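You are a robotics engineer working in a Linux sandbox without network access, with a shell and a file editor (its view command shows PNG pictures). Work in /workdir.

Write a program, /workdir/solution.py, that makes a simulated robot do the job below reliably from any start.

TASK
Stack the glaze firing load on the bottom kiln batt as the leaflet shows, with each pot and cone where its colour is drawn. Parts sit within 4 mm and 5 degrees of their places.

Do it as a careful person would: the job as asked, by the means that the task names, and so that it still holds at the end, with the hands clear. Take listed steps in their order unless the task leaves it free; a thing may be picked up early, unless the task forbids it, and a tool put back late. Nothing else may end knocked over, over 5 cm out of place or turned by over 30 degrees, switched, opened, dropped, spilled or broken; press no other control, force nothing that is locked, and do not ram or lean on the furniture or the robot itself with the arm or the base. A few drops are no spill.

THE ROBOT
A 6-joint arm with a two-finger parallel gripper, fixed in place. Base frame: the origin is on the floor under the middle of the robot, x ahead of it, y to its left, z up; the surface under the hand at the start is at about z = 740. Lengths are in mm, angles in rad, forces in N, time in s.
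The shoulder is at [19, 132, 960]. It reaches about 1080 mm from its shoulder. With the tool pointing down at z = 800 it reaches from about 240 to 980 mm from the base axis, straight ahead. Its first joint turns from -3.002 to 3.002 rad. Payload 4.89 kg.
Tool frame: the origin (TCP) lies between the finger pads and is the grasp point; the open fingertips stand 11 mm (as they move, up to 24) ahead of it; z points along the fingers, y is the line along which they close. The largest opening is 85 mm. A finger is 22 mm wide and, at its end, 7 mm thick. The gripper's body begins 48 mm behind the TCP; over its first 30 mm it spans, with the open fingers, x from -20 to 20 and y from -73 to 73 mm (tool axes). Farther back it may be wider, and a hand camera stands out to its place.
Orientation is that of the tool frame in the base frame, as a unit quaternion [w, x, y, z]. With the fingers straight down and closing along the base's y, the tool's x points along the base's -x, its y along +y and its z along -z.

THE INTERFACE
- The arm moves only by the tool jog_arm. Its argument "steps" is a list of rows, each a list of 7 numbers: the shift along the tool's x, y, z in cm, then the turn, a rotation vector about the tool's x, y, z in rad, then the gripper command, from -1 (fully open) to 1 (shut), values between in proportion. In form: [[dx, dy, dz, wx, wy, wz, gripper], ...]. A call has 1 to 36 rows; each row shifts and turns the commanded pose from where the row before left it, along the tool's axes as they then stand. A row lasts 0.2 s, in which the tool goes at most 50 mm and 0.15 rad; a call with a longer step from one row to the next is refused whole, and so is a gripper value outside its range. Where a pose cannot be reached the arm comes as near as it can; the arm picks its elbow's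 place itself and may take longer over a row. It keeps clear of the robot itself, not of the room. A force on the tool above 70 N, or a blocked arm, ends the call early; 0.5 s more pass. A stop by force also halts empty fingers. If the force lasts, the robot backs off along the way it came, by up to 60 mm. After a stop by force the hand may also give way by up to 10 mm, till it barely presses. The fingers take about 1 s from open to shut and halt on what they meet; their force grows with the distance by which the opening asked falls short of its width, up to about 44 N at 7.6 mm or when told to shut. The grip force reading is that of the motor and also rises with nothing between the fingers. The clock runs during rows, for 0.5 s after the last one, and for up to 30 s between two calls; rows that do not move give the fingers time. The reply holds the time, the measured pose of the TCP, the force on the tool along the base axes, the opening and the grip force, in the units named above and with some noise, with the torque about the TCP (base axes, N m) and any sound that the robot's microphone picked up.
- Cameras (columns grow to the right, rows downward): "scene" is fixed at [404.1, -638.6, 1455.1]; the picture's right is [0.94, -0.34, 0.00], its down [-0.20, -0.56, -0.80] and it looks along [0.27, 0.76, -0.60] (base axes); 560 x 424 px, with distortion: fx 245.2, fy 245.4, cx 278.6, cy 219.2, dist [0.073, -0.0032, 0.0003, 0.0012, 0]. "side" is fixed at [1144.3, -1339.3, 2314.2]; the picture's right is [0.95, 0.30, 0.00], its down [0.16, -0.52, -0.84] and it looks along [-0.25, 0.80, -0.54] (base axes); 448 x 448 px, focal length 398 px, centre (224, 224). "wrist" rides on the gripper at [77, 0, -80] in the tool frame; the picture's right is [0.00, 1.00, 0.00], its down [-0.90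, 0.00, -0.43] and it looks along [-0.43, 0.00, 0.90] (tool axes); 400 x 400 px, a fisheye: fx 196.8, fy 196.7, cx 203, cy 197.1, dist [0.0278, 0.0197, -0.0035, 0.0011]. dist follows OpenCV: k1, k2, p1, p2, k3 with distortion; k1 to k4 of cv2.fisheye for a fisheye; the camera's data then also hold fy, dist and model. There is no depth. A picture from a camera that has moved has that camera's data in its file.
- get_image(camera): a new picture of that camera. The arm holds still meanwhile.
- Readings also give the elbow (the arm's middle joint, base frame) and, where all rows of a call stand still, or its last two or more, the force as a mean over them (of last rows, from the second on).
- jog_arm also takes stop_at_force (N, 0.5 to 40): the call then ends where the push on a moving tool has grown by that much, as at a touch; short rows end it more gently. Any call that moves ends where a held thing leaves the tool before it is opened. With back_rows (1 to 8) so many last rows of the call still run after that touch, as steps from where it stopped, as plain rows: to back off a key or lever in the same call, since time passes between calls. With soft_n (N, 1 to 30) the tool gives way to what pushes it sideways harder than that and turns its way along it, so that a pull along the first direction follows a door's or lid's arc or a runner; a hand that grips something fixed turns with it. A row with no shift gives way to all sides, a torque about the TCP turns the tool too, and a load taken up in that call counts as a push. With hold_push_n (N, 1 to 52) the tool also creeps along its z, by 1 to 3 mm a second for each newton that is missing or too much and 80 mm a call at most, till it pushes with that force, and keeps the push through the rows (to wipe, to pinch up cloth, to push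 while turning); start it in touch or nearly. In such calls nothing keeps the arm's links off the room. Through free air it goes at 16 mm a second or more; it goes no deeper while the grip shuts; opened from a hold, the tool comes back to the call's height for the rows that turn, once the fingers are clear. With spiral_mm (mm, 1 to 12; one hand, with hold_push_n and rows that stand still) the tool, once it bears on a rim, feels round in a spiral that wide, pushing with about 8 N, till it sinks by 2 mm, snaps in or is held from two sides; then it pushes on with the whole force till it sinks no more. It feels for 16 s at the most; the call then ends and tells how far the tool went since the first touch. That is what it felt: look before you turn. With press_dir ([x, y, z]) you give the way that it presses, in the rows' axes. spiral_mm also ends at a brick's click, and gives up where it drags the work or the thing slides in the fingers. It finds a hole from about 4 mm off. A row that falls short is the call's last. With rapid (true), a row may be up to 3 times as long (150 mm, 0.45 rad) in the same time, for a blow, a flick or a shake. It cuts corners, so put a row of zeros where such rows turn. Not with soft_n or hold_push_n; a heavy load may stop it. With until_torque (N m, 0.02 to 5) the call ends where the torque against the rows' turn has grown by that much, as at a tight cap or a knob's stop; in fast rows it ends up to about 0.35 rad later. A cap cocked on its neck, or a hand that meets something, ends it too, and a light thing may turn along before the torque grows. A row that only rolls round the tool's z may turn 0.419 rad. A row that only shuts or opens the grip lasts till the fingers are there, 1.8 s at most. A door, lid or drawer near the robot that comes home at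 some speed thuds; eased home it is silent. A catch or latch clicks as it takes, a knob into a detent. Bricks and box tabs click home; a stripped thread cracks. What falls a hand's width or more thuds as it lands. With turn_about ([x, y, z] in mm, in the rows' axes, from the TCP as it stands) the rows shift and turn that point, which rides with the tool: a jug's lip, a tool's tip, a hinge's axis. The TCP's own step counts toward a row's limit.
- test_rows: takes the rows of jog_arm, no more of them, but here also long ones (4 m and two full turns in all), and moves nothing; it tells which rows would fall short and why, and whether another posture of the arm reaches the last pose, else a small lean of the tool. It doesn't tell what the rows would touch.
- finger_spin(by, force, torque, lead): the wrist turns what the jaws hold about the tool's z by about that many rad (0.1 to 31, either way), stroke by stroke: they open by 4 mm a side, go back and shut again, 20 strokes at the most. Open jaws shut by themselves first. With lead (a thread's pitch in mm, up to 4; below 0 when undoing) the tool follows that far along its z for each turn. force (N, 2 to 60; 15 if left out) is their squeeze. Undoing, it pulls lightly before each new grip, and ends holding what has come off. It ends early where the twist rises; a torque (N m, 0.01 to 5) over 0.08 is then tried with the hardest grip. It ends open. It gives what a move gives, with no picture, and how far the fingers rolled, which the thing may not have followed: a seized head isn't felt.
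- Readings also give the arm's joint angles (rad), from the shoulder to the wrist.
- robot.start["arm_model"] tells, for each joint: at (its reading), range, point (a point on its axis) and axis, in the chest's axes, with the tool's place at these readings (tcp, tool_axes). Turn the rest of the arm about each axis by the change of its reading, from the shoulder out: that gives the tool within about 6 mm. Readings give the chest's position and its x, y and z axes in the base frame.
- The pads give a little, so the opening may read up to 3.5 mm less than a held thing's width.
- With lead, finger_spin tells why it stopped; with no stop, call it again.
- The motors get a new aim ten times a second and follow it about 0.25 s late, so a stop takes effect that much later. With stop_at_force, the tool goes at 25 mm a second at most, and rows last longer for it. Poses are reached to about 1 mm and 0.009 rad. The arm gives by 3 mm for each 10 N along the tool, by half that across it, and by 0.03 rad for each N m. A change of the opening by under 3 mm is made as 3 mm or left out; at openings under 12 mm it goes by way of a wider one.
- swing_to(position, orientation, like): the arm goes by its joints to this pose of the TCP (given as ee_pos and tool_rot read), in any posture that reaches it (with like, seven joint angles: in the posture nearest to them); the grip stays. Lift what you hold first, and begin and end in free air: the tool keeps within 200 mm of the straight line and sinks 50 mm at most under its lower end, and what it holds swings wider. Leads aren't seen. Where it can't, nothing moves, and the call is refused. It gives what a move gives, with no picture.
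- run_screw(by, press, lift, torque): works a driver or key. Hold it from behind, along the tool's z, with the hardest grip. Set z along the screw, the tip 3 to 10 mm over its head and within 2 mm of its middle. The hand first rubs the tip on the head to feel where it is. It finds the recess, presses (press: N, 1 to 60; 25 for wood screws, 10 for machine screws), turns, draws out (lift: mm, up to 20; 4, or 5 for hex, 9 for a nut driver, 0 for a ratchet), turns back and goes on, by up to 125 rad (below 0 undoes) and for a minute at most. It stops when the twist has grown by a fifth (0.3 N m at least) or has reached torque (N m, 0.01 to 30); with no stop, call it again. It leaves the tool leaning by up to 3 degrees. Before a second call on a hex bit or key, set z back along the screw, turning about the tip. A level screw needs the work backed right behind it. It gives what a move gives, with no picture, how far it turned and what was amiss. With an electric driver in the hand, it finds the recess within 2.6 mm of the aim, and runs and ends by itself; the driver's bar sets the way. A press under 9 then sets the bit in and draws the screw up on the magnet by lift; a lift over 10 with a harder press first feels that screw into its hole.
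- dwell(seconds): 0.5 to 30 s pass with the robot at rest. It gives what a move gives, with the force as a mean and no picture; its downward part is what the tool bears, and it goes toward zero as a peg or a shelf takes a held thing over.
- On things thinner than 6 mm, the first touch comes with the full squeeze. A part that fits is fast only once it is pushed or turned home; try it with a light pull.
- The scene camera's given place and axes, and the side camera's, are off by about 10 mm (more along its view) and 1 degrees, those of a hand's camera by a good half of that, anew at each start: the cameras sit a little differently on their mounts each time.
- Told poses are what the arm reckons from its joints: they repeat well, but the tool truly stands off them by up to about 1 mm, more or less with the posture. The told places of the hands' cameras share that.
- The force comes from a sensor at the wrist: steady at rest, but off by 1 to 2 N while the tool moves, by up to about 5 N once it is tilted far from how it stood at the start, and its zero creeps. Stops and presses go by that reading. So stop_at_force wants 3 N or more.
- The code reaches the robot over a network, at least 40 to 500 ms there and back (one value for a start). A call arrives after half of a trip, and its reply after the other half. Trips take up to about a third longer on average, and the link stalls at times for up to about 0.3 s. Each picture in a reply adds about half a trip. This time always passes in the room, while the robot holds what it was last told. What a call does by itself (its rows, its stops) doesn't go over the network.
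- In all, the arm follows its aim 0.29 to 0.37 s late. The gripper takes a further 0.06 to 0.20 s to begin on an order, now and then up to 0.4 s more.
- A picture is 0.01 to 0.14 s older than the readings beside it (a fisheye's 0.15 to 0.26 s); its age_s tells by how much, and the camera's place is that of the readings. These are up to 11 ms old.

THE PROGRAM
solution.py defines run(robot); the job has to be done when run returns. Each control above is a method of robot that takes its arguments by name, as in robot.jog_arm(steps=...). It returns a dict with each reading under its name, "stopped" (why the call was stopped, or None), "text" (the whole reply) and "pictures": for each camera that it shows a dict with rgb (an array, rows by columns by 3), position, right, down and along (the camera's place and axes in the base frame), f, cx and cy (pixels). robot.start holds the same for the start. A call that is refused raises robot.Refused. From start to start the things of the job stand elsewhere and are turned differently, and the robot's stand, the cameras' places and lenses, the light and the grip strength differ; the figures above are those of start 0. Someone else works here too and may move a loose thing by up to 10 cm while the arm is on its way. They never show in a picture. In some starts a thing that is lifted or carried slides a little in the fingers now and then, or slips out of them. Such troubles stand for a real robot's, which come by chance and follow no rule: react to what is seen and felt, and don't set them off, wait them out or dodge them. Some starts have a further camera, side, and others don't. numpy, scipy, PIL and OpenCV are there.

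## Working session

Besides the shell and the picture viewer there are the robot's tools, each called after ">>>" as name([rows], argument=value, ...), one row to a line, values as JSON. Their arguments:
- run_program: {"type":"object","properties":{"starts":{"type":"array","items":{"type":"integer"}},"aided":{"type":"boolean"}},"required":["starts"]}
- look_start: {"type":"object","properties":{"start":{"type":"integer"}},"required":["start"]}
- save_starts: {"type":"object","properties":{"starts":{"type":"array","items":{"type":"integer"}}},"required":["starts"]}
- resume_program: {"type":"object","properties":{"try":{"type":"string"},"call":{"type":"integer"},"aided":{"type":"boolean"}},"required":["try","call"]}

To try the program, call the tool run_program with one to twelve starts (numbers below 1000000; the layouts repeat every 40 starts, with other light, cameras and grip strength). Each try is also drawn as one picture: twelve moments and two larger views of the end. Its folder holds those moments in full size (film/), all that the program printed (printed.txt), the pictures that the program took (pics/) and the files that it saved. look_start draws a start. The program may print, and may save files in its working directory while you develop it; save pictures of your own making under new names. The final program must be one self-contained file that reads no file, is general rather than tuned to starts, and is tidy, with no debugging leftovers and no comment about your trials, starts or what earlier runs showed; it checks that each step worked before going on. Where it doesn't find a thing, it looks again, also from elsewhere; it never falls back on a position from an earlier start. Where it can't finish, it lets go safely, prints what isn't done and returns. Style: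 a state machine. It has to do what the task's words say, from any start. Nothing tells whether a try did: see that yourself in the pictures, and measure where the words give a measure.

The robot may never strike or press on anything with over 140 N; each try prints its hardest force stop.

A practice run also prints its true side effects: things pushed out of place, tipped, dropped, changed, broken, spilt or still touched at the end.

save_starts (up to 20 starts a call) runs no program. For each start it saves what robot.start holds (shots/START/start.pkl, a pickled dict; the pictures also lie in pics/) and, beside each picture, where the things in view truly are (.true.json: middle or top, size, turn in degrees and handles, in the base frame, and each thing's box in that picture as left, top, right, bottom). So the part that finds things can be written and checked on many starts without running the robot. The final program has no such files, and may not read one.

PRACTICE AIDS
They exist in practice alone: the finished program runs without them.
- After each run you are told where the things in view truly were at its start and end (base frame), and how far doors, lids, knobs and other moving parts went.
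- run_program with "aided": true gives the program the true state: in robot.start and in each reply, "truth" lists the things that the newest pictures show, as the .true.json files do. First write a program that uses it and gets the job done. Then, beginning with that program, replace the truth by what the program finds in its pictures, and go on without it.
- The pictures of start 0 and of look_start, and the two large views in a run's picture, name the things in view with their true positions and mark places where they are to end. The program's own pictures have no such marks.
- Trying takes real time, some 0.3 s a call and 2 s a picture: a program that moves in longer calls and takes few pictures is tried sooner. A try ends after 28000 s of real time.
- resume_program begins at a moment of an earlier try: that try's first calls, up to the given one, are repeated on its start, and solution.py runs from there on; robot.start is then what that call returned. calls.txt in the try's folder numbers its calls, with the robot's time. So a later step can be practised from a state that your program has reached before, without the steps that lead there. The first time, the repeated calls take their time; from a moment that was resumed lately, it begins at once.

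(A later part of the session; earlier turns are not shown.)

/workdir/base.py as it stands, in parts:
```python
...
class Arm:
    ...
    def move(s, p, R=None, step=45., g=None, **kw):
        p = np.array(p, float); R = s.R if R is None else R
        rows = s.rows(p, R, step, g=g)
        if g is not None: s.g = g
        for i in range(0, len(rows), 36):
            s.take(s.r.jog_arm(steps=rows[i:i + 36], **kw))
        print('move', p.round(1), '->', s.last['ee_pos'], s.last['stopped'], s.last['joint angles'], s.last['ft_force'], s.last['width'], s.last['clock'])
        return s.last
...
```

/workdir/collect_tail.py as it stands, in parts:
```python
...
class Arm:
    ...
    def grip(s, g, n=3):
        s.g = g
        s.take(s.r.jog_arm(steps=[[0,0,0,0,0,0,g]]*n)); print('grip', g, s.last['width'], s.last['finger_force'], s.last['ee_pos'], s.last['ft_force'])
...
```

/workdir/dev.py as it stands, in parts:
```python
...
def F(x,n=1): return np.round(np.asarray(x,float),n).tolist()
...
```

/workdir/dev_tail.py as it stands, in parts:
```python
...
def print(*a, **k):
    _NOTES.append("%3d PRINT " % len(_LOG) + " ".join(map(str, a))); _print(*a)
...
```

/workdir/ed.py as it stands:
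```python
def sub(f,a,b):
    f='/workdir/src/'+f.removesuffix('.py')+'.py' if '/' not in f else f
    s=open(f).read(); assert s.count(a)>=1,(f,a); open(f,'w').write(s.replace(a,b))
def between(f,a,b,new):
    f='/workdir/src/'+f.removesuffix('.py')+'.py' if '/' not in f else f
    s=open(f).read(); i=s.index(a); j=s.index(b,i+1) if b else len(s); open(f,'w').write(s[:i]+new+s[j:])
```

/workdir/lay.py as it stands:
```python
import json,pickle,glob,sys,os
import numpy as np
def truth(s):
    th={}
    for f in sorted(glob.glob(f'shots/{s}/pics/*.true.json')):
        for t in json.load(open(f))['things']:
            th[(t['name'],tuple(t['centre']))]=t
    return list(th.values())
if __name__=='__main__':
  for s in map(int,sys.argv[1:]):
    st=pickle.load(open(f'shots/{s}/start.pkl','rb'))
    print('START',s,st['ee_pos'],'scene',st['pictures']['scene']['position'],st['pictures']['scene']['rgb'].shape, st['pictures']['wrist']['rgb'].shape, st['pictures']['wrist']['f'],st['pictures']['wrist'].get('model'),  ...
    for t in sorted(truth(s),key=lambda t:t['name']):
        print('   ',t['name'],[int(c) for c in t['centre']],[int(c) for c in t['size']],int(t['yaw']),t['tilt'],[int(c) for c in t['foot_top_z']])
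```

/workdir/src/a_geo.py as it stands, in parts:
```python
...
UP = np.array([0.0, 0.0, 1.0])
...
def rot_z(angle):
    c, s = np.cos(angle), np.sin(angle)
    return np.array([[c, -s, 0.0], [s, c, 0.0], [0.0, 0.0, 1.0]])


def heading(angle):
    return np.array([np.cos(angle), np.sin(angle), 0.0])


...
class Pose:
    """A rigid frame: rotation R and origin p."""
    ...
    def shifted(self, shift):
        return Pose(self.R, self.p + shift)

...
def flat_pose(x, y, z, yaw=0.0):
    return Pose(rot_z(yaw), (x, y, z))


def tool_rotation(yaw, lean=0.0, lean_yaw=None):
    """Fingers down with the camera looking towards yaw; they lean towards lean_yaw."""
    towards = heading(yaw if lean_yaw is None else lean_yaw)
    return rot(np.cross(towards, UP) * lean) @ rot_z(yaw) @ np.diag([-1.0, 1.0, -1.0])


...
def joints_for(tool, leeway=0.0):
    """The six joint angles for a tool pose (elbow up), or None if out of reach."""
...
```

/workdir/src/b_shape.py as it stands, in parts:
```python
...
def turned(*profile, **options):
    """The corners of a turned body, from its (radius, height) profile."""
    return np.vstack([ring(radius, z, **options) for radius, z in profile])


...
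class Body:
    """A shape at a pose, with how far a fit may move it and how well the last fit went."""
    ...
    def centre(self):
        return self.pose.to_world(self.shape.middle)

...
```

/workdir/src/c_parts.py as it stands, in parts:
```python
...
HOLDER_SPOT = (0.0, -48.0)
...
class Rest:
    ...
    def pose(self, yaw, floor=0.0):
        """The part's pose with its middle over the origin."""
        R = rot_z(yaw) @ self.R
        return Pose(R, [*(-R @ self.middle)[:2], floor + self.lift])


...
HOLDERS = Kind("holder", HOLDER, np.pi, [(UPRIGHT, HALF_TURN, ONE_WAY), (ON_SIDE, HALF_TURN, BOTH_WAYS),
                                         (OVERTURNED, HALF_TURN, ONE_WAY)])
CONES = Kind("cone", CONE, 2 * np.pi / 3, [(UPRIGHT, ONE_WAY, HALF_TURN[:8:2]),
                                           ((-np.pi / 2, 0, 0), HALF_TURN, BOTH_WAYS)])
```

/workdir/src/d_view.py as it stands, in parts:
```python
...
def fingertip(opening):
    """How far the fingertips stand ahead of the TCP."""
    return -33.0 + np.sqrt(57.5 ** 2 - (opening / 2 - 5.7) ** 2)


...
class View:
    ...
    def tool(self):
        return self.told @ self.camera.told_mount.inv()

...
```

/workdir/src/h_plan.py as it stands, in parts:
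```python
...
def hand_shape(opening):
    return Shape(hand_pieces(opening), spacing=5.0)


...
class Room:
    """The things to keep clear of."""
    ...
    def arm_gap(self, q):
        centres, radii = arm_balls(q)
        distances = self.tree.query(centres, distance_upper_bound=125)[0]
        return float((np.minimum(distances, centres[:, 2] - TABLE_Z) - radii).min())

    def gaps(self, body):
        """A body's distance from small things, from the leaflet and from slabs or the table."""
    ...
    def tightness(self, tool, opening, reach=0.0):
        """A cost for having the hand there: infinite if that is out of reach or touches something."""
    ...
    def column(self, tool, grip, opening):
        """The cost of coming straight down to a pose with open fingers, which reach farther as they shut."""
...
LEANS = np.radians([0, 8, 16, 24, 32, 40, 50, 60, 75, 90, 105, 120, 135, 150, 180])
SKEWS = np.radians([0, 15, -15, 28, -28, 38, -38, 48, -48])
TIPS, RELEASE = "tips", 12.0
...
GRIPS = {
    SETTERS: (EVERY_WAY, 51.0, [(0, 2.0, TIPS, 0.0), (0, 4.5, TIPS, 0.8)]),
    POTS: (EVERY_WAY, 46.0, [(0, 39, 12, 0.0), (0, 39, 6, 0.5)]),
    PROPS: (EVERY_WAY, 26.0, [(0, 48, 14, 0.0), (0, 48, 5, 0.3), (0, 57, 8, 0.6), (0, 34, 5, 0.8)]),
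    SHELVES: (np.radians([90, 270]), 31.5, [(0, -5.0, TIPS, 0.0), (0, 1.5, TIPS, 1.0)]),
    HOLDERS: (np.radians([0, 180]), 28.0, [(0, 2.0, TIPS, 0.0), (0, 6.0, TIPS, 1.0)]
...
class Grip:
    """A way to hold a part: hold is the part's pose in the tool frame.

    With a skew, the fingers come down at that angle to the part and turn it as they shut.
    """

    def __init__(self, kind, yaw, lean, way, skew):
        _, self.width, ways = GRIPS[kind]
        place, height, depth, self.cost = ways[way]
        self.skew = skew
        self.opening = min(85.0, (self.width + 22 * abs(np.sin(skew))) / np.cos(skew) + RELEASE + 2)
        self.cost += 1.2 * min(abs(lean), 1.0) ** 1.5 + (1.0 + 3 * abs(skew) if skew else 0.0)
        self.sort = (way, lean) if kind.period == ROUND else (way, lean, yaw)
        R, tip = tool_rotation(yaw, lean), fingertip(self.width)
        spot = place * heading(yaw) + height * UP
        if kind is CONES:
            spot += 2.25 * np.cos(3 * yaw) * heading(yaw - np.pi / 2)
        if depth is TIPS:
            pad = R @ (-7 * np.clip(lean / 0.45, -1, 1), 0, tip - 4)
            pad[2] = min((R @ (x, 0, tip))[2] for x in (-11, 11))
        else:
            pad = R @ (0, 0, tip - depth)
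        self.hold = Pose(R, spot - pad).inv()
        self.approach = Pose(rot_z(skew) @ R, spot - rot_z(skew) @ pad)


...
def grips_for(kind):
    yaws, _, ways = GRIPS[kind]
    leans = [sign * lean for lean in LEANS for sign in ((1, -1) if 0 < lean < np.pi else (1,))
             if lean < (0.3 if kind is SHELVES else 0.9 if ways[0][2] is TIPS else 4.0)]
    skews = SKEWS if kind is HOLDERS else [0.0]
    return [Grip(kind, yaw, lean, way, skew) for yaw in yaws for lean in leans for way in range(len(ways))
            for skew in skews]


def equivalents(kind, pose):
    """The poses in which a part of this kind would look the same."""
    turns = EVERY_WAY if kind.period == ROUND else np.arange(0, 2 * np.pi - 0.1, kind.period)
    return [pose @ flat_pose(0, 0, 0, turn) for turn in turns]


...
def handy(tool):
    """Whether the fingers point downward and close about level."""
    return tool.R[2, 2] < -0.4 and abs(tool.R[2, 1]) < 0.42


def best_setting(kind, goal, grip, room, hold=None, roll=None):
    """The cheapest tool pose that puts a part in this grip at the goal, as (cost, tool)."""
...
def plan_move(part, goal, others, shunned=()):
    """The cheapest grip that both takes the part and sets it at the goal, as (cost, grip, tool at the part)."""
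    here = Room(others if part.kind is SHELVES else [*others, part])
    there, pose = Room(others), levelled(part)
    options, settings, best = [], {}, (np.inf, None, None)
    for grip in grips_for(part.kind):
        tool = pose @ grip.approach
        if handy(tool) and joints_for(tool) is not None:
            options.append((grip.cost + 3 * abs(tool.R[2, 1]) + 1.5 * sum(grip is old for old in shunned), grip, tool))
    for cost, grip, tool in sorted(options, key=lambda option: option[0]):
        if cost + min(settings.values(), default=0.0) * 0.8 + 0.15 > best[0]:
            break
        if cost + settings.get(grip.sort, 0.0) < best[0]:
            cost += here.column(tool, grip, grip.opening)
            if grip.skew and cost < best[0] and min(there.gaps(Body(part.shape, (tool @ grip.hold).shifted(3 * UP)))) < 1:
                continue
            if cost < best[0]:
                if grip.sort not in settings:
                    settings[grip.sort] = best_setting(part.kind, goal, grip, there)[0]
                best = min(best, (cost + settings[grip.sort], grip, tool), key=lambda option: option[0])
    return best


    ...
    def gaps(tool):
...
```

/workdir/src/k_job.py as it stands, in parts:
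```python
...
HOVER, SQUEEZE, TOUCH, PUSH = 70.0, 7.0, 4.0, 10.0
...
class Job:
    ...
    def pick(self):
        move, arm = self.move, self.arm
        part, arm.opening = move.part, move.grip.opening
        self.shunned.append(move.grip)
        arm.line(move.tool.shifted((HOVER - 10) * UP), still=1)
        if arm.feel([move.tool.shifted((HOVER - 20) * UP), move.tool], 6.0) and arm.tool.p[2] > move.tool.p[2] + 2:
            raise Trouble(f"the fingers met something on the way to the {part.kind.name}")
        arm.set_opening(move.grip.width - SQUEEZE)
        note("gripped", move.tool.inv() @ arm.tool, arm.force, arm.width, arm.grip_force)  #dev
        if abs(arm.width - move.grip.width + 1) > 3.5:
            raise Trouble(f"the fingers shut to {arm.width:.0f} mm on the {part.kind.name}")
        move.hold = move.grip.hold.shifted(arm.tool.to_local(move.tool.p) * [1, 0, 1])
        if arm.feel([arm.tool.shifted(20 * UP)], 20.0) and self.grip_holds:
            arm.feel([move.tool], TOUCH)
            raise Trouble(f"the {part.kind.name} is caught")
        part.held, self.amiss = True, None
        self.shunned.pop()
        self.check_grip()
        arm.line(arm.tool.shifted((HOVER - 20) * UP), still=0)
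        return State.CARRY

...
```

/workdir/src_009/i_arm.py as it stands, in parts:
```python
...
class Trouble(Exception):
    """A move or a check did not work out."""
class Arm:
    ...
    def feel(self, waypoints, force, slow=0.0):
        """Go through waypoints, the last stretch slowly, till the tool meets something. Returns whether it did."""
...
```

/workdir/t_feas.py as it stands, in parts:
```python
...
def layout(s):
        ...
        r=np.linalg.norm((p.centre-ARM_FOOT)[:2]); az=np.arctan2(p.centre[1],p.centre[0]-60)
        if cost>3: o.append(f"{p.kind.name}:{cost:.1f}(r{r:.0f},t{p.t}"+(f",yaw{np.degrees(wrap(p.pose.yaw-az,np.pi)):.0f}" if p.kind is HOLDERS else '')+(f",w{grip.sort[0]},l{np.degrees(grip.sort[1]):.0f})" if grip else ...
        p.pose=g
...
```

```bash
cd /workdir && export OMP_NUM_THREADS=1 OPENBLAS_NUM_THREADS=1; python - <<'E'
from ed import *
sub('h_plan','SKEWS = np.radians([0, 15, -15, 28, -28, 38, -38, 48, -48])','''SLANTS = np.radians([(0, 0)] + [(sign * skew, sign * cant) for sign in (1, -1)
                                for skew, cant in ((15, 0), (28, 0), (38, 0), (48, 0), (0, 9), (0, 16), (15, 12), (-15, 12))])''')
sub('h_plan','''    With a skew, the fingers come down at that angle to the part and turn it as they shut.
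    """

    def __init__(self, kind, yaw, lean, way, skew):''','''    For more reach the fingers may come at an angle to the part, and turn it as they shut: skewed about the
    upright, or canted about the part's long axis.
    """

    def __init__(self, kind, yaw, lean, way, skew, cant):''')
sub('h_plan','''        self.skew = skew
        self.opening = min(85.0, (self.width + 22 * abs(np.sin(skew))) / np.cos(skew) + RELEASE + 2)
        self.cost += 1.2 * min(abs(lean), 1.0) ** 1.5 + (1.0 + 3 * abs(skew) if skew else 0.0)''','''        self.slant = abs(skew) + 3 * abs(cant)
        self.opening = min(85.0, (self.width + 22 * abs(np.sin(skew))) / np.cos(skew) + 20 * abs(cant) + RELEASE + 2)
        self.cost += 1.2 * min(abs(lean), 1.0) ** 1.5 + (1.0 + 3 * self.slant if self.slant else 0.0)''')
sub('h_plan','''        self.approach = Pose(rot_z(skew) @ R, spot - rot_z(skew) @ pad)''','''        low_edge = spot * [1, 0, 0] - [0, np.sign(cant) * self.width / 2, 0]
        self.approach = Pose(R, spot - pad).turned((cant, 0, 0), low_edge).turned((0, 0, skew), spot)''')
sub('h_plan','''    skews = SKEWS if kind is HOLDERS else [0.0]
    return [Grip(kind, yaw, lean, way, skew) for yaw in yaws for lean in leans for way in range(len(ways))
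            for skew in skews]''','''    return [Grip(kind, yaw, lean, way, *slant) for yaw in yaws for lean in leans for way in range(len(ways))
            for slant in (SLANTS if kind is HOLDERS else SLANTS[:1])]''')
sub('h_plan','if grip.skew and cost','if grip.slant and cost')
sub('k_job','grip.skew','grip.slant')
sub('k_job','''        if arm.feel([move.tool.shifted((HOVER - 20) * UP), move.tool], 6.0) and arm.tool.p[2] > move.tool.p[2] + 2:
            raise Trouble(f"the fingers met something on the way to the {part.kind.name}")''','''        arm.feel([move.tool.shifted((HOVER - 20) * UP), move.tool], 6.0)
        if arm.tool.p[2] > move.tool.p[2] + 3:
            raise Trouble(f"the hand didn't get down to the {part.kind.name}")''')
sub('k_job','if abs(arm.width - move.grip.width + 1) > 3.5:','if not -4.5 < arm.width - move.grip.width < 2.5 + 4 * bool(move.grip.slant):')
E
sed -i 's/np.degrees(grip.sort\[1\]):.0f})"/np.degrees(grip.sort[1]):.0f},s{np.degrees(grip.slant):.0f},c{np.degrees(np.arcsin(tool.R[2,1])):.0f})"/' t_feas.py
cat > t.py <<'E'
from t_feas import *
b,s,L,P=layout(0); print(Room([L]).arm_gap(np.array([.246,1.271,.6,2.3,1.57,0])))
E
python t.py; python t_feas.py 21 18 26 & python t_feas.py 15 36 3; wait; grep "gripped" runs/010_start*/notes.txt | awk '{print $7}' | sort -n | awk '{a[NR]=$1} END{print a[1],a[2],a[3],a[4],a[int(NR/2)],a[NR]}';  grep "gripped" runs/010_start29/notes.txt | head -20;  grep "in hand False\|SEEK" runs/010_start{6,29}/notes.txt
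```

```text
2.43895311728852
21 31 batt r 758 holder:inf(r1015,t0,yaw74)
15 36 batt r 851 holder:7.3(r992,t0,yaw61,w6,l-32,s28,c0)
18 24 batt r 781 holder:8.3(r1021,t0,yaw-52,w3,l32,s48,c0)
36 24 batt r 723 prop:4.0(r572,t0,w2,l-60,s0,c-0) holder:7.7(r975,t0,yaw-78,w5,l-24,s48,c0)
26 25 batt r 814 holder:9.3(r995,t0,yaw81,w7,l-32,s48,c0)
3 26 batt r 714 holder:5.4(r952,t0,yaw84,w0,l0,s48,c16)
-0.7 -0.6 -0.3 -0.1 y-0.4 0.6
 50  845 gripped <0.1 0.7 -0.0 y0.0 t0.3> [0.40 0.10 1.50] 50.50 20.90
 64  884 gripped <0.5 0.4 0.5 y0.3 t0.2> [0.30 0.20 1.00] 50.20 17.90
 78  963 gripped <0.0 0.0 0.2 y0.5 t0.5> [0.40 -0.10 1.50] 50.90 23.50
 92 1038 gripped <-0.0 0.0 0.4 y-0.2 t0.3> [-0.70 -0.20 1.60] 44.80 18.80
106 1113 gripped <0.5 -0.4 0.2 y0.2 t0.3> [0.20 -0.10 1.00] 45.60 21.60
120 1202 gripped <0.1 0.5 -0.6 y-0.4 t0.2> [0.20 -0.20 0.80] 45.20 21.30
134 1280 gripped <0.0 -0.3 -0.5 y0.3 t0.3> [-0.30 0.10 1.10] 25.50 21.80
151 1377 gripped <-0.1 0.1 -0.1 y0.0 t0.1> [0.40 -0.20 0.90] 25.50 21.40
167 1473 gripped <-0.2 -0.4 0.0 y0.1 t0.3> [0.00 0.00 0.60] 25.50 21.80
181 1548 gripped <1.5 -0.5 0.0 y0.6 t0.5> [0.40 -0.60 -0.30] 25.50 21.50
202 1687 gripped <0.1 0.2 0.1 y0.1 t0.1> [-1.60 0.00 1.30] 29.60 18.50
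217 1799 gripped <1.2 -0.3 -0.5 y-0.2 t0.2> [0.20 -0.40 0.70] 45.60 22.10
231 1880 gripped <0.3 -0.2 0.2 y-0.1 t0.2> [0.10 0.00 1.50] 45.60 21.60
245 1963 gripped <-0.1 -0.4 0.1 y0.1 t0.4> [0.60 -1.30 0.60] 28.10 25.40
259 2063 gripped <0.0 -0.2 0.2 y0.2 t0.5> [0.00 0.00 1.10] 13.70 19.80
277 2179 gripped <-0.4 -0.1 0.0 y-0.2 t0.1> [0.50 -0.10 1.00] 13.70 20.10
296 2288 gripped <0.0 -0.0 -0.0 y-0.0 t0.3> [0.20 -0.30 0.30] 13.70 24.10
312 2385 gripped <-0.4 0.2 0.3 y-0.3 t0.1> [0.00 -0.70 0.60] 13.70 20.20
runs/010_start6/notes.txt:169 1399 in hand False [-0.79 0.22 4.78] 1.16 0.61 74 25.60
runs/010_start29/notes.txt:171 1495 in hand False [-1.64 -0.02 3.14] -1.26 0.57 63 25.50
runs/010_start29/notes.txt:283 2213 in hand False [0.28 0.00 1.56] 4.25 0.83 38 13.70
```

```bash
cd /workdir && export OMP_NUM_THREADS=1 OPENBLAS_NUM_THREADS=1; cat > t.py <<'E'
from t_feas import *
b,s,L,P=layout(21); h=P[HOLDERS][0]; R=Room([L,b,h]+P[CONES]); out=[]
for g in grips_for(HOLDERS):
    t=h.pose@g.approach; q=joints_for(t)
    if q is not None and handy(t):
        ag=R.arm_gap(q)
        if ag>-8: out.append((round(ag,1),g.sort[0],F(np.degrees(g.sort[1:])),F(np.degrees(g.slant)),F(np.degrees(np.arcsin(t.R[2,1]))),F(g.opening),F(R.gaps(Body(hand_shape(round(g.opening)),t.shifted((fingertip(28)-fingertip(g.opening))*t.R[:,2])))),[F(R.tightness(t.shifted(r*UP),g.opening)) for r in (18,45,80)]))
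for o in sorted(out,key=lambda o:-o[0])[:25]: print(o)
E
python t.py
```

```text
(-3.0, 7, [-40.0, 0.0], 48.0, 0.0, 80.3, [5.6, 40.0, 10.9], [1.2, 0.2, 0.1])
(-3.0, 2, [40.0, 180.0], 48.0, 0.0, 80.3, [5.6, 40.0, 10.9], [1.2, 0.2, 0.1])
(-4.9, 6, [-40.0, 0.0], 48.0, 0.0, 80.3, [5.5, 40.0, 10.9], [1.5, 0.3, 0.1])
(-4.9, 3, [40.0, 180.0], 48.0, 0.0, 80.3, [5.5, 40.0, 10.9], [inf, 0.5, 0.1])
(-7.8, 5, [-40.0, 0.0], 48.0, 0.0, 80.3, [5.4, 40.0, 10.9], [inf, 0.3, 0.1])
```

```bash
cd /workdir && export OMP_NUM_THREADS=1 OPENBLAS_NUM_THREADS=1; cat > t.py <<'E'
from t_feas import *
b,s,L,P=layout(21); h=P[HOLDERS][0]; R=Room([L]); az=np.arctan2(h.centre[1],h.centre[0]-60)
for to in (0,-30,30,-60,60):
  o=[]
  for lean in range(0,70,10):
    Rr=tool_rotation(az,np.radians(lean),az+np.radians(to))
    for r in range(1100,800,-3):
        tip=np.array([60,0,752])+r*heading(az); q=joints_for(Pose(Rr,tip-24*Rr[:,2]))
        if q is not None and R.arm_gap(q)>3: o.append((lean,r,round(q[2],2))); break
  print(to,o)
E
python t.py
```

```text
0 [(0, 905, np.float64(0.44)), (10, 947, np.float64(0.49)), (20, 980, np.float64(0.56)), (30, 1001, np.float64(0.67)), (40, 1010, np.float64(0.79))]
-30 [(0, 905, np.float64(0.44)), (10, 941, np.float64(0.48)), (20, 968, np.float64(0.56)), (30, 986, np.float64(0.65)), (40, 989, np.float64(0.77)), (50, 962, np.float64(0.98))]
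30 [(0, 905, np.float64(0.44)), (10, 941, np.float64(0.48)), (20, 968, np.float64(0.57)), (30, 986, np.float64(0.68)), (40, 992, np.float64(0.79)), (50, 980, np.float64(0.94))]
-60 [(0, 905, np.float64(0.44)), (10, 923, np.float64(0.49)), (20, 938, np.float64(0.53)), (30, 944, np.float64(0.61)), (40, 932, np.float64(0.77)), (50, 866, np.float64(1.13))]
60 [(0, 905, np.float64(0.44)), (10, 923, np.float64(0.49)), (20, 938, np.float64(0.54)), (30, 947, np.float64(0.61)), (40, 947, np.float64(0.72)), (50, 938, np.float64(0.83)), (60, 917, np.float64(0.97))]
```

```bash
cd /workdir && export OMP_NUM_THREADS=1 OPENBLAS_NUM_THREADS=1; cat > t.py <<'E'
from t_feas import *
import h_plan
b,s,L,P=layout(21); h=P[HOLDERS][0]; R=Room([L,b,h]+P[CONES]); out=[]
W=[(p,z,TIPS,0) for p in(-44,-48) for z in (2,4,6)]
h_plan.GRIPS[HOLDERS]=(None,28.,W)
for way in range(len(W)):
 for lean in (-32,-36,-40,-45):
  for sk in (48,-48,53,-53):
   for cant in (0,6,-6):
    g=Grip(HOLDERS,0,np.radians(lean),way,np.radians(sk),np.radians(cant))
    for pose in equivalents(HOLDERS,h.pose):
      t=pose@g.approach; q=joints_for(t)
      if q is not None and handy(t):
        ag=R.arm_gap(q)
        if ag>0: out.append((round(ag,1),W[way][:2],lean,sk,cant,F(g.opening),F(R.gaps(Body(hand_shape(round(g.opening)),t.shifted((fingertip(28)-fingertip(g.opening))*t.R[:,2]))))))
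for o in sorted(out,key=lambda o:-o[0])[:70:3]: print(o)
E
python t.py
```

```text
(no output)
```

```bash
cd /workdir && export OMP_NUM_THREADS=1 OPENBLAS_NUM_THREADS=1; sed -i 's/for p in(-44,-48)/for p in(44,48)/' t.py; python t.py
```

```text
(13.6, (48, 6), -40, -53, 6, 85.0, [5.5, 40.0, 11.2])
(12.8, (44, 6), -36, -53, 6, 85.0, [5.5, 40.0, 11.2])
(11.6, (44, 4), -40, -53, 6, 85.0, [5.5, 40.0, 9.2])
(10.9, (48, 2), -40, -53, 6, 85.0, [5.4, 40.0, 7.2])
(10.2, (44, 2), -36, -53, 6, 85.0, [5.7, 40.0, 7.2])
(9.6, (48, 6), -45, -53, 6, 85.0, [6.8, 40.0, 11.2])
(9.1, (48, 4), -32, -53, 6, 85.0, [4.9, 40.0, 9.2])
(8.4, (44, 4), -32, -53, 6, 85.0, [5.7, 40.0, 9.2])
(8.1, (48, 4), -40, -48, 6, 82.4, [6.6, 40.0, 9.2])
(7.6, (44, 4), -36, -48, 6, 82.4, [6.3, 40.0, 9.2])
(7.0, (48, 2), -36, -48, 6, 82.4, [7.5, 40.0, 7.2])
(6.4, (44, 2), -45, -53, 6, 85.0, [5.5, 40.0, 7.2])
(6.3, (44, 2), -40, -48, 6, 82.4, [6.4, 40.0, 7.2])
(5.3, (44, 6), -40, -53, 0, 85.0, [6.1, 40.0, 15.0])
(4.7, (48, 6), -36, -53, 0, 85.0, [5.3, 40.0, 15.0])
(4.4, (44, 4), -32, -48, 6, 82.4, [7.3, 40.0, 9.2])
(3.9, (48, 2), -32, -48, 6, 82.4, [7.5, 40.0, 7.2])
(3.4, (48, 2), -40, -53, 0, 85.0, [5.0, 40.0, 11.0])
(3.0, (44, 2), -40, -53, 0, 85.0, [4.6, 40.0, 11.0])
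(2.4, (48, 2), -36, -53, 0, 85.0, [5.2, 40.0, 11.0])
(2.0, (44, 2), -45, -48, 6, 82.4, [2.9, 40.0, 7.2])
(1.1, (44, 4), -45, -53, 0, 85.0, [6.1, 40.0, 13.0])
```

```bash
cd /workdir && export OMP_NUM_THREADS=1 OPENBLAS_NUM_THREADS=1; cat > t.py <<'E'
from t_feas import *
b,s,L,P=layout(21); h=P[HOLDERS][0]; R=Room([L,b,h]+P[CONES]); T=Room([L,b]+P[CONES]); out=[]
s.pose=b.pose@flat_pose(0,0,77.5); goal=s.pose@flat_pose(*HOLDER_SPOT,8)
for g in grips_for(HOLDERS):
    t=h.pose@g.approach; q=joints_for(t)
    if q is not None and handy(t):
        ag=R.arm_gap(q)
        if ag>3: print(round(ag,1),g.sort[0],F(np.degrees(g.sort[1:])),F(np.degrees(g.slant)),F(R.column(t,g,g.opening)),F(T.gaps(Body(h.shape,(t@g.hold).shifted(3*UP)))),best_setting(HOLDERS,goal,g,Room([L,s]))[0])
E
python t.py
```

```text
4.7 6 [-32.0, 0.0] 71.0 2.3 [40.0, 40.0, 12.0] inf
3.1 7 [-32.0, 0.0] 66.0 2.6 [40.0, 40.0, 12.0] inf
7.2 7 [-32.0, 0.0] 71.0 1.8 [40.0, 40.0, 12.0] inf
5.5 1 [-40.0, 0.0] 71.0 inf [40.0, 40.0, 12.0] inf
5.9 5 [-40.0, 0.0] 71.0 2.2 [40.0, 40.0, 12.0] inf
4.2 6 [-40.0, 0.0] 66.0 2.3 [40.0, 40.0, 12.0] inf
8.3 6 [-40.0, 0.0] 71.0 2.0 [40.0, 40.0, 12.0] inf
6.3 7 [-40.0, 0.0] 66.0 2.0 [40.0, 40.0, 12.0] inf
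10.3 7 [-40.0, 0.0] 71.0 1.5 [40.0, 40.0, 12.0] inf
```

>>> run_program(starts=[21,26,4,13,18,22,9,27], aided=true)

```text
start 21: the program ran to its end; ended at 764 s after 326 calls; force stops 0; side effects: none; picture: runs/011_start21/film.png
truly, at the start (base frame, mm): bottom kiln batt middle [806.0, 135.0, 750.0], turned 180.0 degrees; kiln prop middle [558.0, -215.0, 776.0], turned -131.0 degrees; round setter middle [917.0, -244.0, 754.0], turned -127.0 degrees; kiln prop middle [474.0, -96.0, 776.0], turned 156.0 degrees; round setter middle [924.0, -141.0, 754.0], turned -76.0 degrees; kiln prop middle [655.0, 227.0, 776.0], turned -143.0 degrees; round setter middle [809.0, -2.0, 752.0], turned 8.0 degrees; blue thumb pot middle [728.0, -24.0, 771.0], turned -6.0 degrees; yellow thumb pot middle [729.0, -224.0, 771.0], turned 88.0 degrees; teal thumb pot middle [810.0, -226.0, 771.0], turned 88.0 degrees; pink thumb pot middle [842.0, -137.0, 771.0], turned 156.0 degrees; green thumb pot middle [729.0, -144.0, 771.0], turned -126.0 degrees; perforated shelf middle [724.0, 421.0, 773.0], turned 100.0 degrees; cone holder middle [938.0, 509.0, 757.0], turned -76.0 degrees; red firing cone middle [828.0, 501.0, 779.0], turned 100.0 degrees; white firing cone middle [850.0, 383.0, 779.0], turned 100.0 degrees
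truly, at the end (base frame, mm): bottom kiln batt middle [806.0, 135.0, 750.0], turned 180.0 degrees; kiln prop middle [894.0, 193.0, 788.0], turned -96.0 degrees; round setter middle [806.0, 170.0, 757.0], turned -94.0 degrees; kiln prop middle [805.0, 77.0, 788.0], turned -167.0 degrees; round setter middle [745.0, 103.0, 757.0], turned -59.0 degrees; kiln prop middle [719.0, 194.0, 788.0], turned -139.0 degrees; round setter middle [865.0, 102.0, 757.0], turned 9.0 degrees; blue thumb pot middle [865.0, 103.0, 779.0], turned 0.0 degrees; yellow thumb pot middle [807.0, 171.0, 779.0], turned 119.0 degrees; teal thumb pot middle [746.0, 104.0, 779.0], turned 115.0 degrees; pink thumb pot middle [871.0, 98.0, 848.0], turned 178.0 degrees; green thumb pot middle [739.0, 100.0, 848.0], turned -103.0 degrees; perforated shelf middle [805.0, 135.0, 822.0], turned 180.0 degrees; cone holder middle [938.0, 509.0, 757.0], turned -76.0 degrees; red firing cone middle [828.0, 501.0, 779.0], turned 100.0 degrees; white firing cone middle [850.0, 383.0, 779.0], turned 100.0 degrees
choose: there is no grip for step 7: terracotta holder at [0.0, -48.0] on the shelf
choose: there is no grip for step 7: terracotta holder at [0.0, -48.0] on the shelf
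choose: there is no grip for step 7: terracotta holder at [0.0, -48.0] on the shelf
choose: there is no grip for step 7: terracotta holder at [0.0, -48.0] on the shelf
choose: there is no grip for step 7: terracotta holder at [0.0, -48.0] on the shelf
choose: there is no grip for step 7: terracotta holder at [0.0, -48.0] on the shelf
choose: there is no grip for step 7: terracotta holder at [0.0, -48.0] on the shelf
choose: there is no grip for step 7: terracotta holder at [0.0, -48.0] on the shelf
choose: there is no grip for step 7: terracotta holder at [0.0, -48.0] on the shelf
choose: there is no grip for step 7: terracotta holder at [0.0, -48.0] on the shelf
choose: there is no grip for step 7: terracotta holder at [0.0, -48.0] on the shelf
choose: there is no grip for step 7: terracotta holder at [0.0, -48.0] on the shelf
choose: there is no grip for step 7: terracotta holder at [0.0, -48.0] on the shelf
choose: there is no grip for step 7: terracotta holder at [0.0, -48.0] on the shelf
choose: there is no grip for step 7: terracotta holder at [0.0, -48.0] on the shelf
choose: there is no grip for step 7: terracotta holder at [0.0, -48.0] on the shelf
Not done: step 7: terracotta holder at [0.0, -48.0] on the shelf
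Not done: step 8: red cone at [-36.0, 0.0] on the holder
Not done: step 8: white cone at [0.0, 0.0] on the holder
Not done: step 8: grey cone at [36.0, 0.0] on the holder
calls 326 real 1556 cpu 126

start 26: the program ran to its end; ended at 824 s after 332 calls; force stops 0; side effects: none; picture: runs/011_start26/film.png
truly, at the start (base frame, mm): bottom kiln batt middle [870.0, 76.0, 750.0], turned 160.0 degrees; kiln prop middle [551.0, -340.0, 776.0], turned -35.0 degrees; round setter middle [992.0, -333.0, 754.0], turned -77.0 degrees; kiln prop middle [730.0, -226.0, 785.0], turned -170.0 degrees; round setter middle [864.0, -123.0, 754.0], turned -17.0 degrees; kiln prop middle [716.0, -77.0, 776.0], turned 114.0 degrees; round setter middle [965.0, -197.0, 754.0], turned 4.0 degrees; blue thumb pot middle [796.0, -235.0, 771.0], turned 27.0 degrees; yellow thumb pot middle [801.0, -333.0, 771.0], turned 92.0 degrees; teal thumb pot middle [912.0, -316.0, 771.0], turned 44.0 degrees; pink thumb pot middle [879.0, -242.0, 771.0], turned 92.0 degrees; green thumb pot middle [780.0, -162.0, 771.0], turned 119.0 degrees; perforated shelf middle [770.0, 333.0, 773.0], turned 92.0 degrees; cone holder middle [960.0, 425.0, 757.0], turned 106.0 degrees; red firing cone middle [885.0, 398.0, 779.0], turned 92.0 degrees; white firing cone middle [890.0, 278.0, 779.0], turned 92.0 degrees
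truly, at the end (base frame, mm): bottom kiln batt middle [870.0, 76.0, 750.0], turned 160.0 degrees; kiln prop middle [972.0, 101.0, 788.0], turned 13.0 degrees; round setter middle [881.0, 109.0, 757.0], turned -44.0 degrees; kiln prop middle [806.0, 159.0, 788.0], turned -133.0 degrees; round setter middle [915.0, 25.0, 757.0], turned -7.0 degrees; kiln prop middle [850.0, 21.0, 788.0], turned 119.0 degrees; round setter middle [802.0, 64.0, 757.0], turned 18.0 degrees; blue thumb pot middle [915.0, 24.0, 779.0], turned 54.0 degrees; yellow thumb pot middle [882.0, 109.0, 779.0], turned 121.0 degrees; teal thumb pot middle [802.0, 64.0, 779.0], turned 62.0 degrees; pink thumb pot middle [920.0, 18.0, 848.0], turned 104.0 degrees; green thumb pot middle [795.0, 62.0, 848.0], turned 129.0 degrees; perforated shelf middle [869.0, 75.0, 822.0], turned 161.0 degrees; cone holder middle [960.0, 425.0, 757.0], turned 106.0 degrees; red firing cone middle [885.0, 398.0, 779.0], turned 92.0 degrees; white firing cone middle [890.0, 278.0, 779.0], turned 92.0 degrees
choose: there is no grip for step 7: terracotta holder at [0.0, -48.0] on the shelf
choose: there is no grip for step 7: terracotta holder at [0.0, -48.0] on the shelf
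choose: there is no grip for step 7: terracotta holder at [0.0, -48.0] on the shelf
choose: there is no grip for step 7: terracotta holder at [0.0, -48.0] on the shelf
choose: there is no grip for step 7: terracotta holder at [0.0, -48.0] on the shelf
choose: there is no grip for step 7: terracotta holder at [0.0, -48.0] on the shelf
choose: there is no grip for step 7: terracotta holder at [0.0, -48.0] on the shelf
choose: there is no grip for step 7: terracotta holder at [0.0, -48.0] on the shelf
choose: there is no grip for step 7: terracotta holder at [0.0, -48.0] on the shelf
choose: there is no grip for step 7: terracotta holder at [0.0, -48.0] on the shelf
choose: there is no grip for step 7: terracotta holder at [0.0, -48.0] on the shelf
choose: there is no grip for step 7: terracotta holder at [0.0, -48.0] on the shelf
choose: there is no grip for step 7: terracotta holder at [0.0, -48.0] on the shelf
choose: there is no grip for step 7: terracotta holder at [0.0, -48.0] on the shelf
choose: there is no grip for step 7: terracotta holder at [0.0, -48.0] on the shelf
Not done: step 7: terracotta holder at [0.0, -48.0] on the shelf
Not done: step 8: red cone at [-36.0, 0.0] on the holder
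Not done: step 8: white cone at [0.0, 0.0] on the holder
Not done: step 8: grey cone at [36.0, 0.0] on the holder
calls 332 real 1685 cpu 162

start 4: the program ran to its end; ended at 894 s after 378 calls; force stops 0; side effects: none; picture: runs/011_start4/film.png
truly, at the start (base frame, mm): bottom kiln batt middle [800.0, 50.0, 750.0], turned 90.0 degrees; kiln prop middle [537.0, -341.0, 776.0], turned 109.0 degrees; round setter middle [827.0, -331.0, 754.0], turned 117.0 degrees; kiln prop middle [643.0, -213.0, 785.0], turned -179.0 degrees; round setter middle [910.0, -278.0, 754.0], turned -150.0 degrees; kiln prop middle [628.0, 72.0, 776.0], turned 109.0 degrees; round setter middle [840.0, -118.0, 754.0], turned -168.0 degrees; blue thumb pot middle [728.0, -208.0, 771.0], turned 95.0 degrees; yellow thumb pot middle [728.0, -306.0, 771.0], turned 66.0 degrees; teal thumb pot middle [926.0, -167.0, 771.0], turned 144.0 degrees; pink thumb pot middle [832.0, -219.0, 771.0], turned -30.0 degrees; green thumb pot middle [741.0, -84.0, 764.0], turned -177.0 degrees; perforated shelf middle [727.0, 330.0, 773.0], turned 82.0 degrees; cone holder middle [927.0, 263.0, 757.0], turned -111.0 degrees; red firing cone middle [851.0, 375.0, 779.0], turned 82.0 degrees; white firing cone middle [835.0, 256.0, 779.0], turned 82.0 degrees
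truly, at the end (base frame, mm): bottom kiln batt middle [800.0, 50.0, 750.0], turned 90.0 degrees; kiln prop middle [859.0, 138.0, 788.0], turned 160.0 degrees; round setter middle [769.0, 108.0, 757.0], turned 152.0 degrees; kiln prop middle [859.0, -38.0, 788.0], turned -160.0 degrees; kiln prop middle [742.0, 50.0, 788.0], turned 94.0 degrees; round setter middle [768.0, -10.0, 757.0], turned -166.0 degrees; teal thumb pot middle [769.0, 110.0, 779.0], turned 163.0 degrees; pink thumb pot middle [765.0, -15.0, 848.0], turned -20.0 degrees; green thumb pot middle [765.0, 117.0, 848.0], turned 22.0 degrees; perforated shelf middle [801.0, 51.0, 822.0], turned 90.0 degrees; cone holder middle [849.0, 51.0, 834.0], turned -88.0 degrees; red firing cone middle [850.0, 18.0, 860.0], turned -151.0 degrees; white firing cone middle [851.0, 51.0, 860.0], turned 93.0 degrees; grey firing cone middle [847.0, 83.0, 860.0], turned -29.0 degrees; ware board middle [791.0, -235.0, 744.0], turned 89.0 degrees; leaflet middle [466.0, -22.0, 873.0], turned 90.0 degrees
The load is stacked.
calls 378 real 1956 cpu 116

start 13: the program ran to its end; ended at 1669 s after 770 calls; force stops 0; side effects: none; picture: runs/011_start13/film.png
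truly, at the start (base frame, mm): bottom kiln batt middle [644.0, 58.0, 750.0], turned -91.0 degrees; kiln prop middle [852.0, 462.0, 753.0], turned -82.0 degrees; round setter middle [541.0, 426.0, 754.0], turned 120.0 degrees; kiln prop middle [880.0, 295.0, 776.0], turned -10.0 degrees; round setter middle [509.0, 317.0, 754.0], turned -4.0 degrees; kiln prop middle [815.0, 15.0, 776.0], turned -3.0 degrees; round setter middle [541.0, 240.0, 754.0], turned -87.0 degrees; blue thumb pot middle [627.0, 331.0, 771.0], turned 64.0 degrees; yellow thumb pot middle [706.0, 224.0, 771.0], turned -102.0 degrees; teal thumb pot middle [611.0, 421.0, 771.0], turned -87.0 degrees; pink thumb pot middle [714.0, 355.0, 771.0], turned 95.0 degrees; green thumb pot middle [627.0, 227.0, 771.0], turned 104.0 degrees; perforated shelf middle [715.0, -214.0, 773.0], turned -88.0 degrees; cone holder middle [498.0, -95.0, 757.0], turned 67.0 degrees; red firing cone middle [600.0, -279.0, 779.0], turned -88.0 degrees; white firing cone middle [595.0, -159.0, 779.0], turned -88.0 degrees
truly, at the end (base frame, mm): bottom kiln batt middle [644.0, 58.0, 750.0], turned -91.0 degrees; kiln prop middle [584.0, -28.0, 788.0], turned -6.0 degrees; kiln prop middle [588.0, 148.0, 788.0], turned -16.0 degrees; round setter middle [609.0, 59.0, 757.0], turned -26.0 degrees; kiln prop middle [702.0, 57.0, 788.0], turned 15.0 degrees; round setter middle [678.0, 118.0, 757.0], turned -100.0 degrees; blue thumb pot middle [678.0, 118.0, 779.0], turned 45.0 degrees; yellow thumb pot middle [608.0, 60.0, 779.0], turned -114.0 degrees; pink thumb pot middle [682.0, 124.0, 848.0], turned 80.0 degrees; green thumb pot middle [680.0, -8.0, 848.0], turned 82.0 degrees; perforated shelf middle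 [645.0, 59.0, 822.0], turned -91.0 degrees; cone holder middle [605.0, 70.0, 834.0], turned 83.0 degrees; red firing cone middle [635.0, 405.0, 752.0], turned -95.0 degrees; white firing cone middle [603.0, 70.0, 860.0], turned -94.0 degrees; grey firing cone middle [599.0, 34.0, 860.0], turned -82.0 degrees; ware board middle [651.0, 335.0, 744.0], turned -87.0 degrees
pick: stopped in row 4: the held thing left the tool; the commanded pose is now the measured one
pick: the fingers shut to 6 mm on the cone
place: the cone doesn't go home
choose: there is no grip for step 8: red cone at [-36.0, 0.0] on the holder
choose: there is no grip for step 8: red cone at [-36.0, 0.0] on the holder
choose: there is no grip for step 8: red cone at [-36.0, 0.0] on the holder
choose: there is no grip for step 8: red cone at [-36.0, 0.0] on the holder
choose: there is no grip for step 8: red cone at [-36.0, 0.0] on the holder
choose: there is no grip for step 8: red cone at [-36.0, 0.0] on the holder
Not done: step 8: red cone at [-36.0, 0.0] on the holder
Not done: step 8: white cone at [0.0, 0.0] on the holder
Not done: step 8: grey cone at [36.0, 0.0] on the holder
calls 770 real 3817 cpu 232

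start 18: the program ran to its end; ended at 847 s after 350 calls; force stops 0; side effects: none; picture: runs/011_start18/film.png
truly, at the start (base frame, mm): bottom kiln batt middle [529.0, 624.0, 750.0], turned -135.0 degrees; kiln prop middle [728.0, 257.0, 785.0], turned -119.0 degrees; round setter middle [898.0, 492.0, 754.0], turned 49.0 degrees; kiln prop middle [695.0, 315.0, 785.0], turned -80.0 degrees; round setter middle [786.0, 614.0, 754.0], turned -91.0 degrees; kiln prop middle [534.0, 446.0, 776.0], turned -91.0 degrees; round setter middle [795.0, 437.0, 754.0], turned 99.0 degrees; blue thumb pot middle [719.0, 518.0, 771.0], turned 135.0 degrees; yellow thumb pot middle [777.0, 319.0, 771.0], turned 135.0 degrees; teal thumb pot middle [715.0, 395.0, 771.0], turned -86.0 degrees; pink thumb pot middle [860.0, 373.0, 771.0], turned -19.0 degrees; green thumb pot middle [641.0, 474.0, 771.0], turned 65.0 degrees; perforated shelf middle [316.0, 749.0, 773.0], turned 137.0 degrees; cone holder middle [440.0, 948.0, 757.0], turned 16.0 degrees; red firing cone middle [352.0, 875.0, 779.0], turned 137.0 degrees; white firing cone middle [440.0, 793.0, 779.0], turned 137.0 degrees
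truly, at the end (base frame, mm): bottom kiln batt middle [529.0, 624.0, 750.0], turned -135.0 degrees; kiln prop middle [552.0, 728.0, 788.0], turned -88.0 degrees; perforated shelf middle [531.0, 625.0, 822.0], turned -135.0 degrees; cone holder middle [433.0, 981.0, 755.0], turned 62.0 degrees; white firing cone middle [440.0, 793.0, 779.0], turned 137.0 degrees; grey firing cone middle [396.0, 834.0, 779.0], turned 137.0 degrees; ware board middle [367.0, 803.0, 754.0], turned 137.0 degrees
carry: the setter can't be set down in this grip
carry: the holder can't be set down in this grip
choose: there is no grip for step 7: terracotta holder at [0.0, -48.0] on the shelf
choose: there is no grip for step 7: terracotta holder at [0.0, -48.0] on the shelf
choose: there is no grip for step 7: terracotta holder at [0.0, -48.0] on the shelf
choose: there is no grip for step 7: terracotta holder at [0.0, -48.0] on the shelf
choose: there is no grip for step 7: terracotta holder at [0.0, -48.0] on the shelf
choose: there is no grip for step 7: terracotta holder at [0.0, -48.0] on the shelf
choose: there is no grip for step 7: terracotta holder at [0.0, -48.0] on the shelf
choose: there is no grip for step 7: terracotta holder at [0.0, -48.0] on the shelf
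choose: there is no grip for step 7: terracotta holder at [0.0, -48.0] on the shelf
choose: there is no grip for step 7: terracotta holder at [0.0, -48.0] on the shelf
choose: there is no grip for step 7: terracotta holder at [0.0, -48.0] on the shelf
choose: there is no grip for step 7: terracotta holder at [0.0, -48.0] on the shelf
choose: there is no grip for step 7: terracotta holder at [0.0, -48.0] on the shelf
choose: there is no grip for step 7: terracotta holder at [0.0, -48.0] on the shelf
Not done: step 7: terracotta holder at [0.0, -48.0] on the shelf
Not done: step 8: red cone at [-36.0, 0.0] on the holder
Not done: step 8: white cone at [0.0, 0.0] on the holder
Not done: step 8: grey cone at [36.0, 0.0] on the holder
calls 350 real 1699 cpu 128

start 22: the program ran to its end; ended at 1284 s after 571 calls; force stops 0; side effects: none; picture: runs/011_start22/film.png
truly, at the start (base frame, mm): bottom kiln batt middle [857.0, 7.0, 750.0], turned -95.0 degrees; kiln prop middle [590.0, -427.0, 753.0], turned 132.0 degrees; round setter middle [927.0, -369.0, 754.0], turned -126.0 degrees; kiln prop middle [541.0, -256.0, 776.0], turned 178.0 degrees; round setter middle [934.0, -269.0, 754.0], turned -21.0 degrees; kiln prop middle [668.0, 40.0, 776.0], turned 66.0 degrees; round setter middle [905.0, -192.0, 754.0], turned 90.0 degrees; blue thumb pot middle [830.0, -264.0, 771.0], turned -86.0 degrees; yellow thumb pot middle [729.0, -346.0, 771.0], turned 171.0 degrees; teal thumb pot middle [833.0, -358.0, 771.0], turned 147.0 degrees; pink thumb pot middle [749.0, -261.0, 771.0], turned 44.0 degrees; green thumb pot middle [743.0, -192.0, 771.0], turned 90.0 degrees; perforated shelf middle [738.0, 299.0, 773.0], turned 89.0 degrees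; cone holder middle [928.0, 210.0, 757.0], turned -88.0 degrees; red firing cone middle [857.0, 356.0, 779.0], turned 89.0 degrees; white firing cone middle [854.0, 236.0, 779.0], turned 89.0 degrees
truly, at the end (base frame, mm): bottom kiln batt middle [857.0, 8.0, 750.0], turned -95.0 degrees; kiln prop middle [914.0, 3.0, 788.0], turned -161.0 degrees; round setter middle [892.0, 65.0, 757.0], turned -104.0 degrees; kiln prop middle [791.0, -75.0, 788.0], turned -159.0 degrees; round setter middle [820.0, 11.0, 757.0], turned 3.0 degrees; kiln prop middle [805.0, 100.0, 788.0], turned 74.0 degrees; round setter middle [883.0, -55.0, 757.0], turned 96.0 degrees; blue thumb pot middle [893.0, 65.0, 779.0], turned -59.0 degrees; yellow thumb pot middle [821.0, 11.0, 779.0], turned -166.0 degrees; teal thumb pot middle [883.0, -53.0, 779.0], turned 160.0 degrees; pink thumb pot middle [896.0, 71.0, 848.0], turned 74.0 degrees; green thumb pot middle [885.0, -59.0, 848.0], turned 105.0 degrees; perforated shelf middle [856.0, 9.0, 822.0], turned -95.0 degrees; cone holder middle [807.0, 13.0, 834.0], turned -95.0 degrees; red firing cone middle [811.0, 47.0, 860.0], turned 25.0 degrees; white firing cone middle [808.0, 12.0, 860.0], turned 25.0 degrees
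choose: there is no grip for step 7: terracotta holder at [0.0, -48.0] on the shelf
choose: there is no grip for step 8: red cone at [-36.0, 0.0] on the holder
Not done: step 8: red cone at [-36.0, 0.0] on the holder
Not done: step 8: white cone at [0.0, 0.0] on the holder
Not done: step 8: grey cone at [36.0, 0.0] on the holder
calls 571 real 2650 cpu 151

start 9: the program ran to its end; ended at 1817 s after 687 calls; force stops 0; side effects: none; picture: runs/011_start9/film.png
truly, at the start (base frame, mm): bottom kiln batt middle [850.0, 179.0, 750.0], turned 175.0 degrees; kiln prop middle [548.0, -235.0, 776.0], turned 23.0 degrees; round setter middle [942.0, -213.0, 754.0], turned 165.0 degrees; kiln prop middle [603.0, -101.0, 753.0], turned -94.0 degrees; round setter middle [892.0, -127.0, 754.0], turned 3.0 degrees; kiln prop middle [651.0, 124.0, 776.0], turned -172.0 degrees; round setter middle [945.0, 2.0, 754.0], turned 129.0 degrees; blue thumb pot middle [829.0, -14.0, 771.0], turned 142.0 degrees; yellow thumb pot middle [760.0, -228.0, 771.0], turned -164.0 degrees; teal thumb pot middle [835.0, -211.0, 771.0], turned 89.0 degrees; pink thumb pot middle [809.0, -135.0, 771.0], turned 61.0 degrees; green thumb pot middle [758.0, -34.0, 771.0], turned 89.0 degrees; perforated shelf middle [710.0, 434.0, 773.0], turned 95.0 degrees; cone holder middle [928.0, 519.0, 757.0], turned -100.0 degrees; red firing cone middle [822.0, 503.0, 779.0], turned 95.0 degrees; white firing cone middle [832.0, 383.0, 779.0], turned 95.0 degrees
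truly, at the end (base frame, mm): bottom kiln batt middle [850.0, 179.0, 750.0], turned 175.0 degrees; kiln prop middle [845.0, 121.0, 788.0], turned 66.0 degrees; round setter middle [853.0, 215.0, 757.0], turned -163.0 degrees; kiln prop middle [943.0, 229.0, 788.0], turned -15.0 degrees; round setter middle [787.0, 152.0, 757.0], turned 27.0 degrees; kiln prop middle [767.0, 245.0, 788.0], turned -163.0 degrees; round setter middle [906.0, 141.0, 757.0], turned 137.0 degrees; blue thumb pot middle [907.0, 141.0, 779.0], turned 156.0 degrees; yellow thumb pot middle [853.0, 215.0, 779.0], turned -130.0 degrees; teal thumb pot middle [787.0, 152.0, 779.0], turned 109.0 degrees; pink thumb pot middle [912.0, 138.0, 848.0], turned 81.0 degrees; green thumb pot middle [781.0, 148.0, 848.0], turned 98.0 degrees; perforated shelf middle [850.0, 179.0, 822.0], turned 175.0 degrees; cone holder middle [855.0, 227.0, 834.0], turned 175.0 degrees; red firing cone middle [892.0, 221.0, 860.0], turned 55.0 degrees; white firing cone middle [856.0, 226.0, 860.0], turned 53.0 degrees
pick: the fingers shut to 39 mm on the pot
carry: the holder can't be set down in this grip
pick: the hand didn't get down to the holder
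choose: there is no grip for step 8: white cone at [0.0, 0.0] on the holder
pick: the fingers shut to 6 mm on the cone
pick: the fingers shut to 7 mm on the cone
pick: the fingers shut to 6 mm on the cone
pick: the fingers shut to 7 mm on the cone
pick: the fingers shut to 7 mm on the cone
pick: the fingers shut to 7 mm on the cone
pick: the fingers shut to 7 mm on the cone
Not done: step 8: white cone at [0.0, 0.0] on the holder
Not done: step 8: grey cone at [36.0, 0.0] on the holder
calls 687 real 3666 cpu 231

start 27: the program ran to its end; ended at 710 s after 334 calls; force stops 0; side effects: none; picture: runs/011_start27/film.png
truly, at the start (base frame, mm): bottom kiln batt middle [780.0, -10.0, 750.0], turned 88.0 degrees; kiln prop middle [582.0, -391.0, 753.0], turned 92.0 degrees; round setter middle [906.0, -385.0, 754.0], turned -66.0 degrees; kiln prop middle [471.0, -337.0, 776.0], turned -94.0 degrees; round setter middle [945.0, -224.0, 754.0], turned 167.0 degrees; kiln prop middle [636.0, -124.0, 776.0], turned 158.0 degrees; round setter middle [930.0, -137.0, 751.0], turned 122.0 degrees; blue thumb pot middle [735.0, -167.0, 771.0], turned 177.0 degrees; yellow thumb pot middle [743.0, -368.0, 771.0], turned 90.0 degrees; teal thumb pot middle [826.0, -328.0, 771.0], turned 26.0 degrees; pink thumb pot middle [819.0, -259.0, 771.0], turned 91.0 degrees; green thumb pot middle [726.0, -263.0, 771.0], turned 165.0 degrees; perforated shelf middle [712.0, 294.0, 773.0], turned 87.0 degrees; cone holder middle [928.0, 192.0, 757.0], turned -120.0 degrees; red firing cone middle [832.0, 348.0, 779.0], turned 87.0 degrees; white firing cone middle [826.0, 228.0, 779.0], turned 87.0 degrees
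truly, at the end (base frame, mm): bottom kiln batt middle [780.0, -10.0, 750.0], turned 88.0 degrees; kiln prop middle [841.0, 76.0, 788.0], turned -162.0 degrees; round setter middle [749.0, 52.0, 757.0], turned -40.0 degrees; kiln prop middle [835.0, -99.0, 788.0], turned -61.0 degrees; round setter middle [745.0, -68.0, 757.0], turned 163.0 degrees; kiln prop middle [722.0, -7.0, 788.0], turned 178.0 degrees; round setter middle [814.0, -10.0, 757.0], turned 139.0 degrees; blue thumb pot middle [746.0, -68.0, 779.0], turned -178.0 degrees; yellow thumb pot middle [816.0, -10.0, 779.0], turned 112.0 degrees; teal thumb pot middle [750.0, 52.0, 779.0], turned 52.0 degrees; pink thumb pot middle [742.0, -73.0, 848.0], turned 96.0 degrees; green thumb pot middle [746.0, 58.0, 848.0], turned -167.0 degrees; perforated shelf middle [779.0, -9.0, 822.0], turned 88.0 degrees; cone holder middle [827.0, -9.0, 834.0], turned -93.0 degrees; red firing cone middle [828.0, -44.0, 860.0], turned 87.0 degrees; white firing cone middle [829.0, -9.0, 860.0], turned 87.0 degrees
pick: the fingers shut to 44 mm on the setter
The load is stacked.
calls 334 real 1542 cpu 89
```

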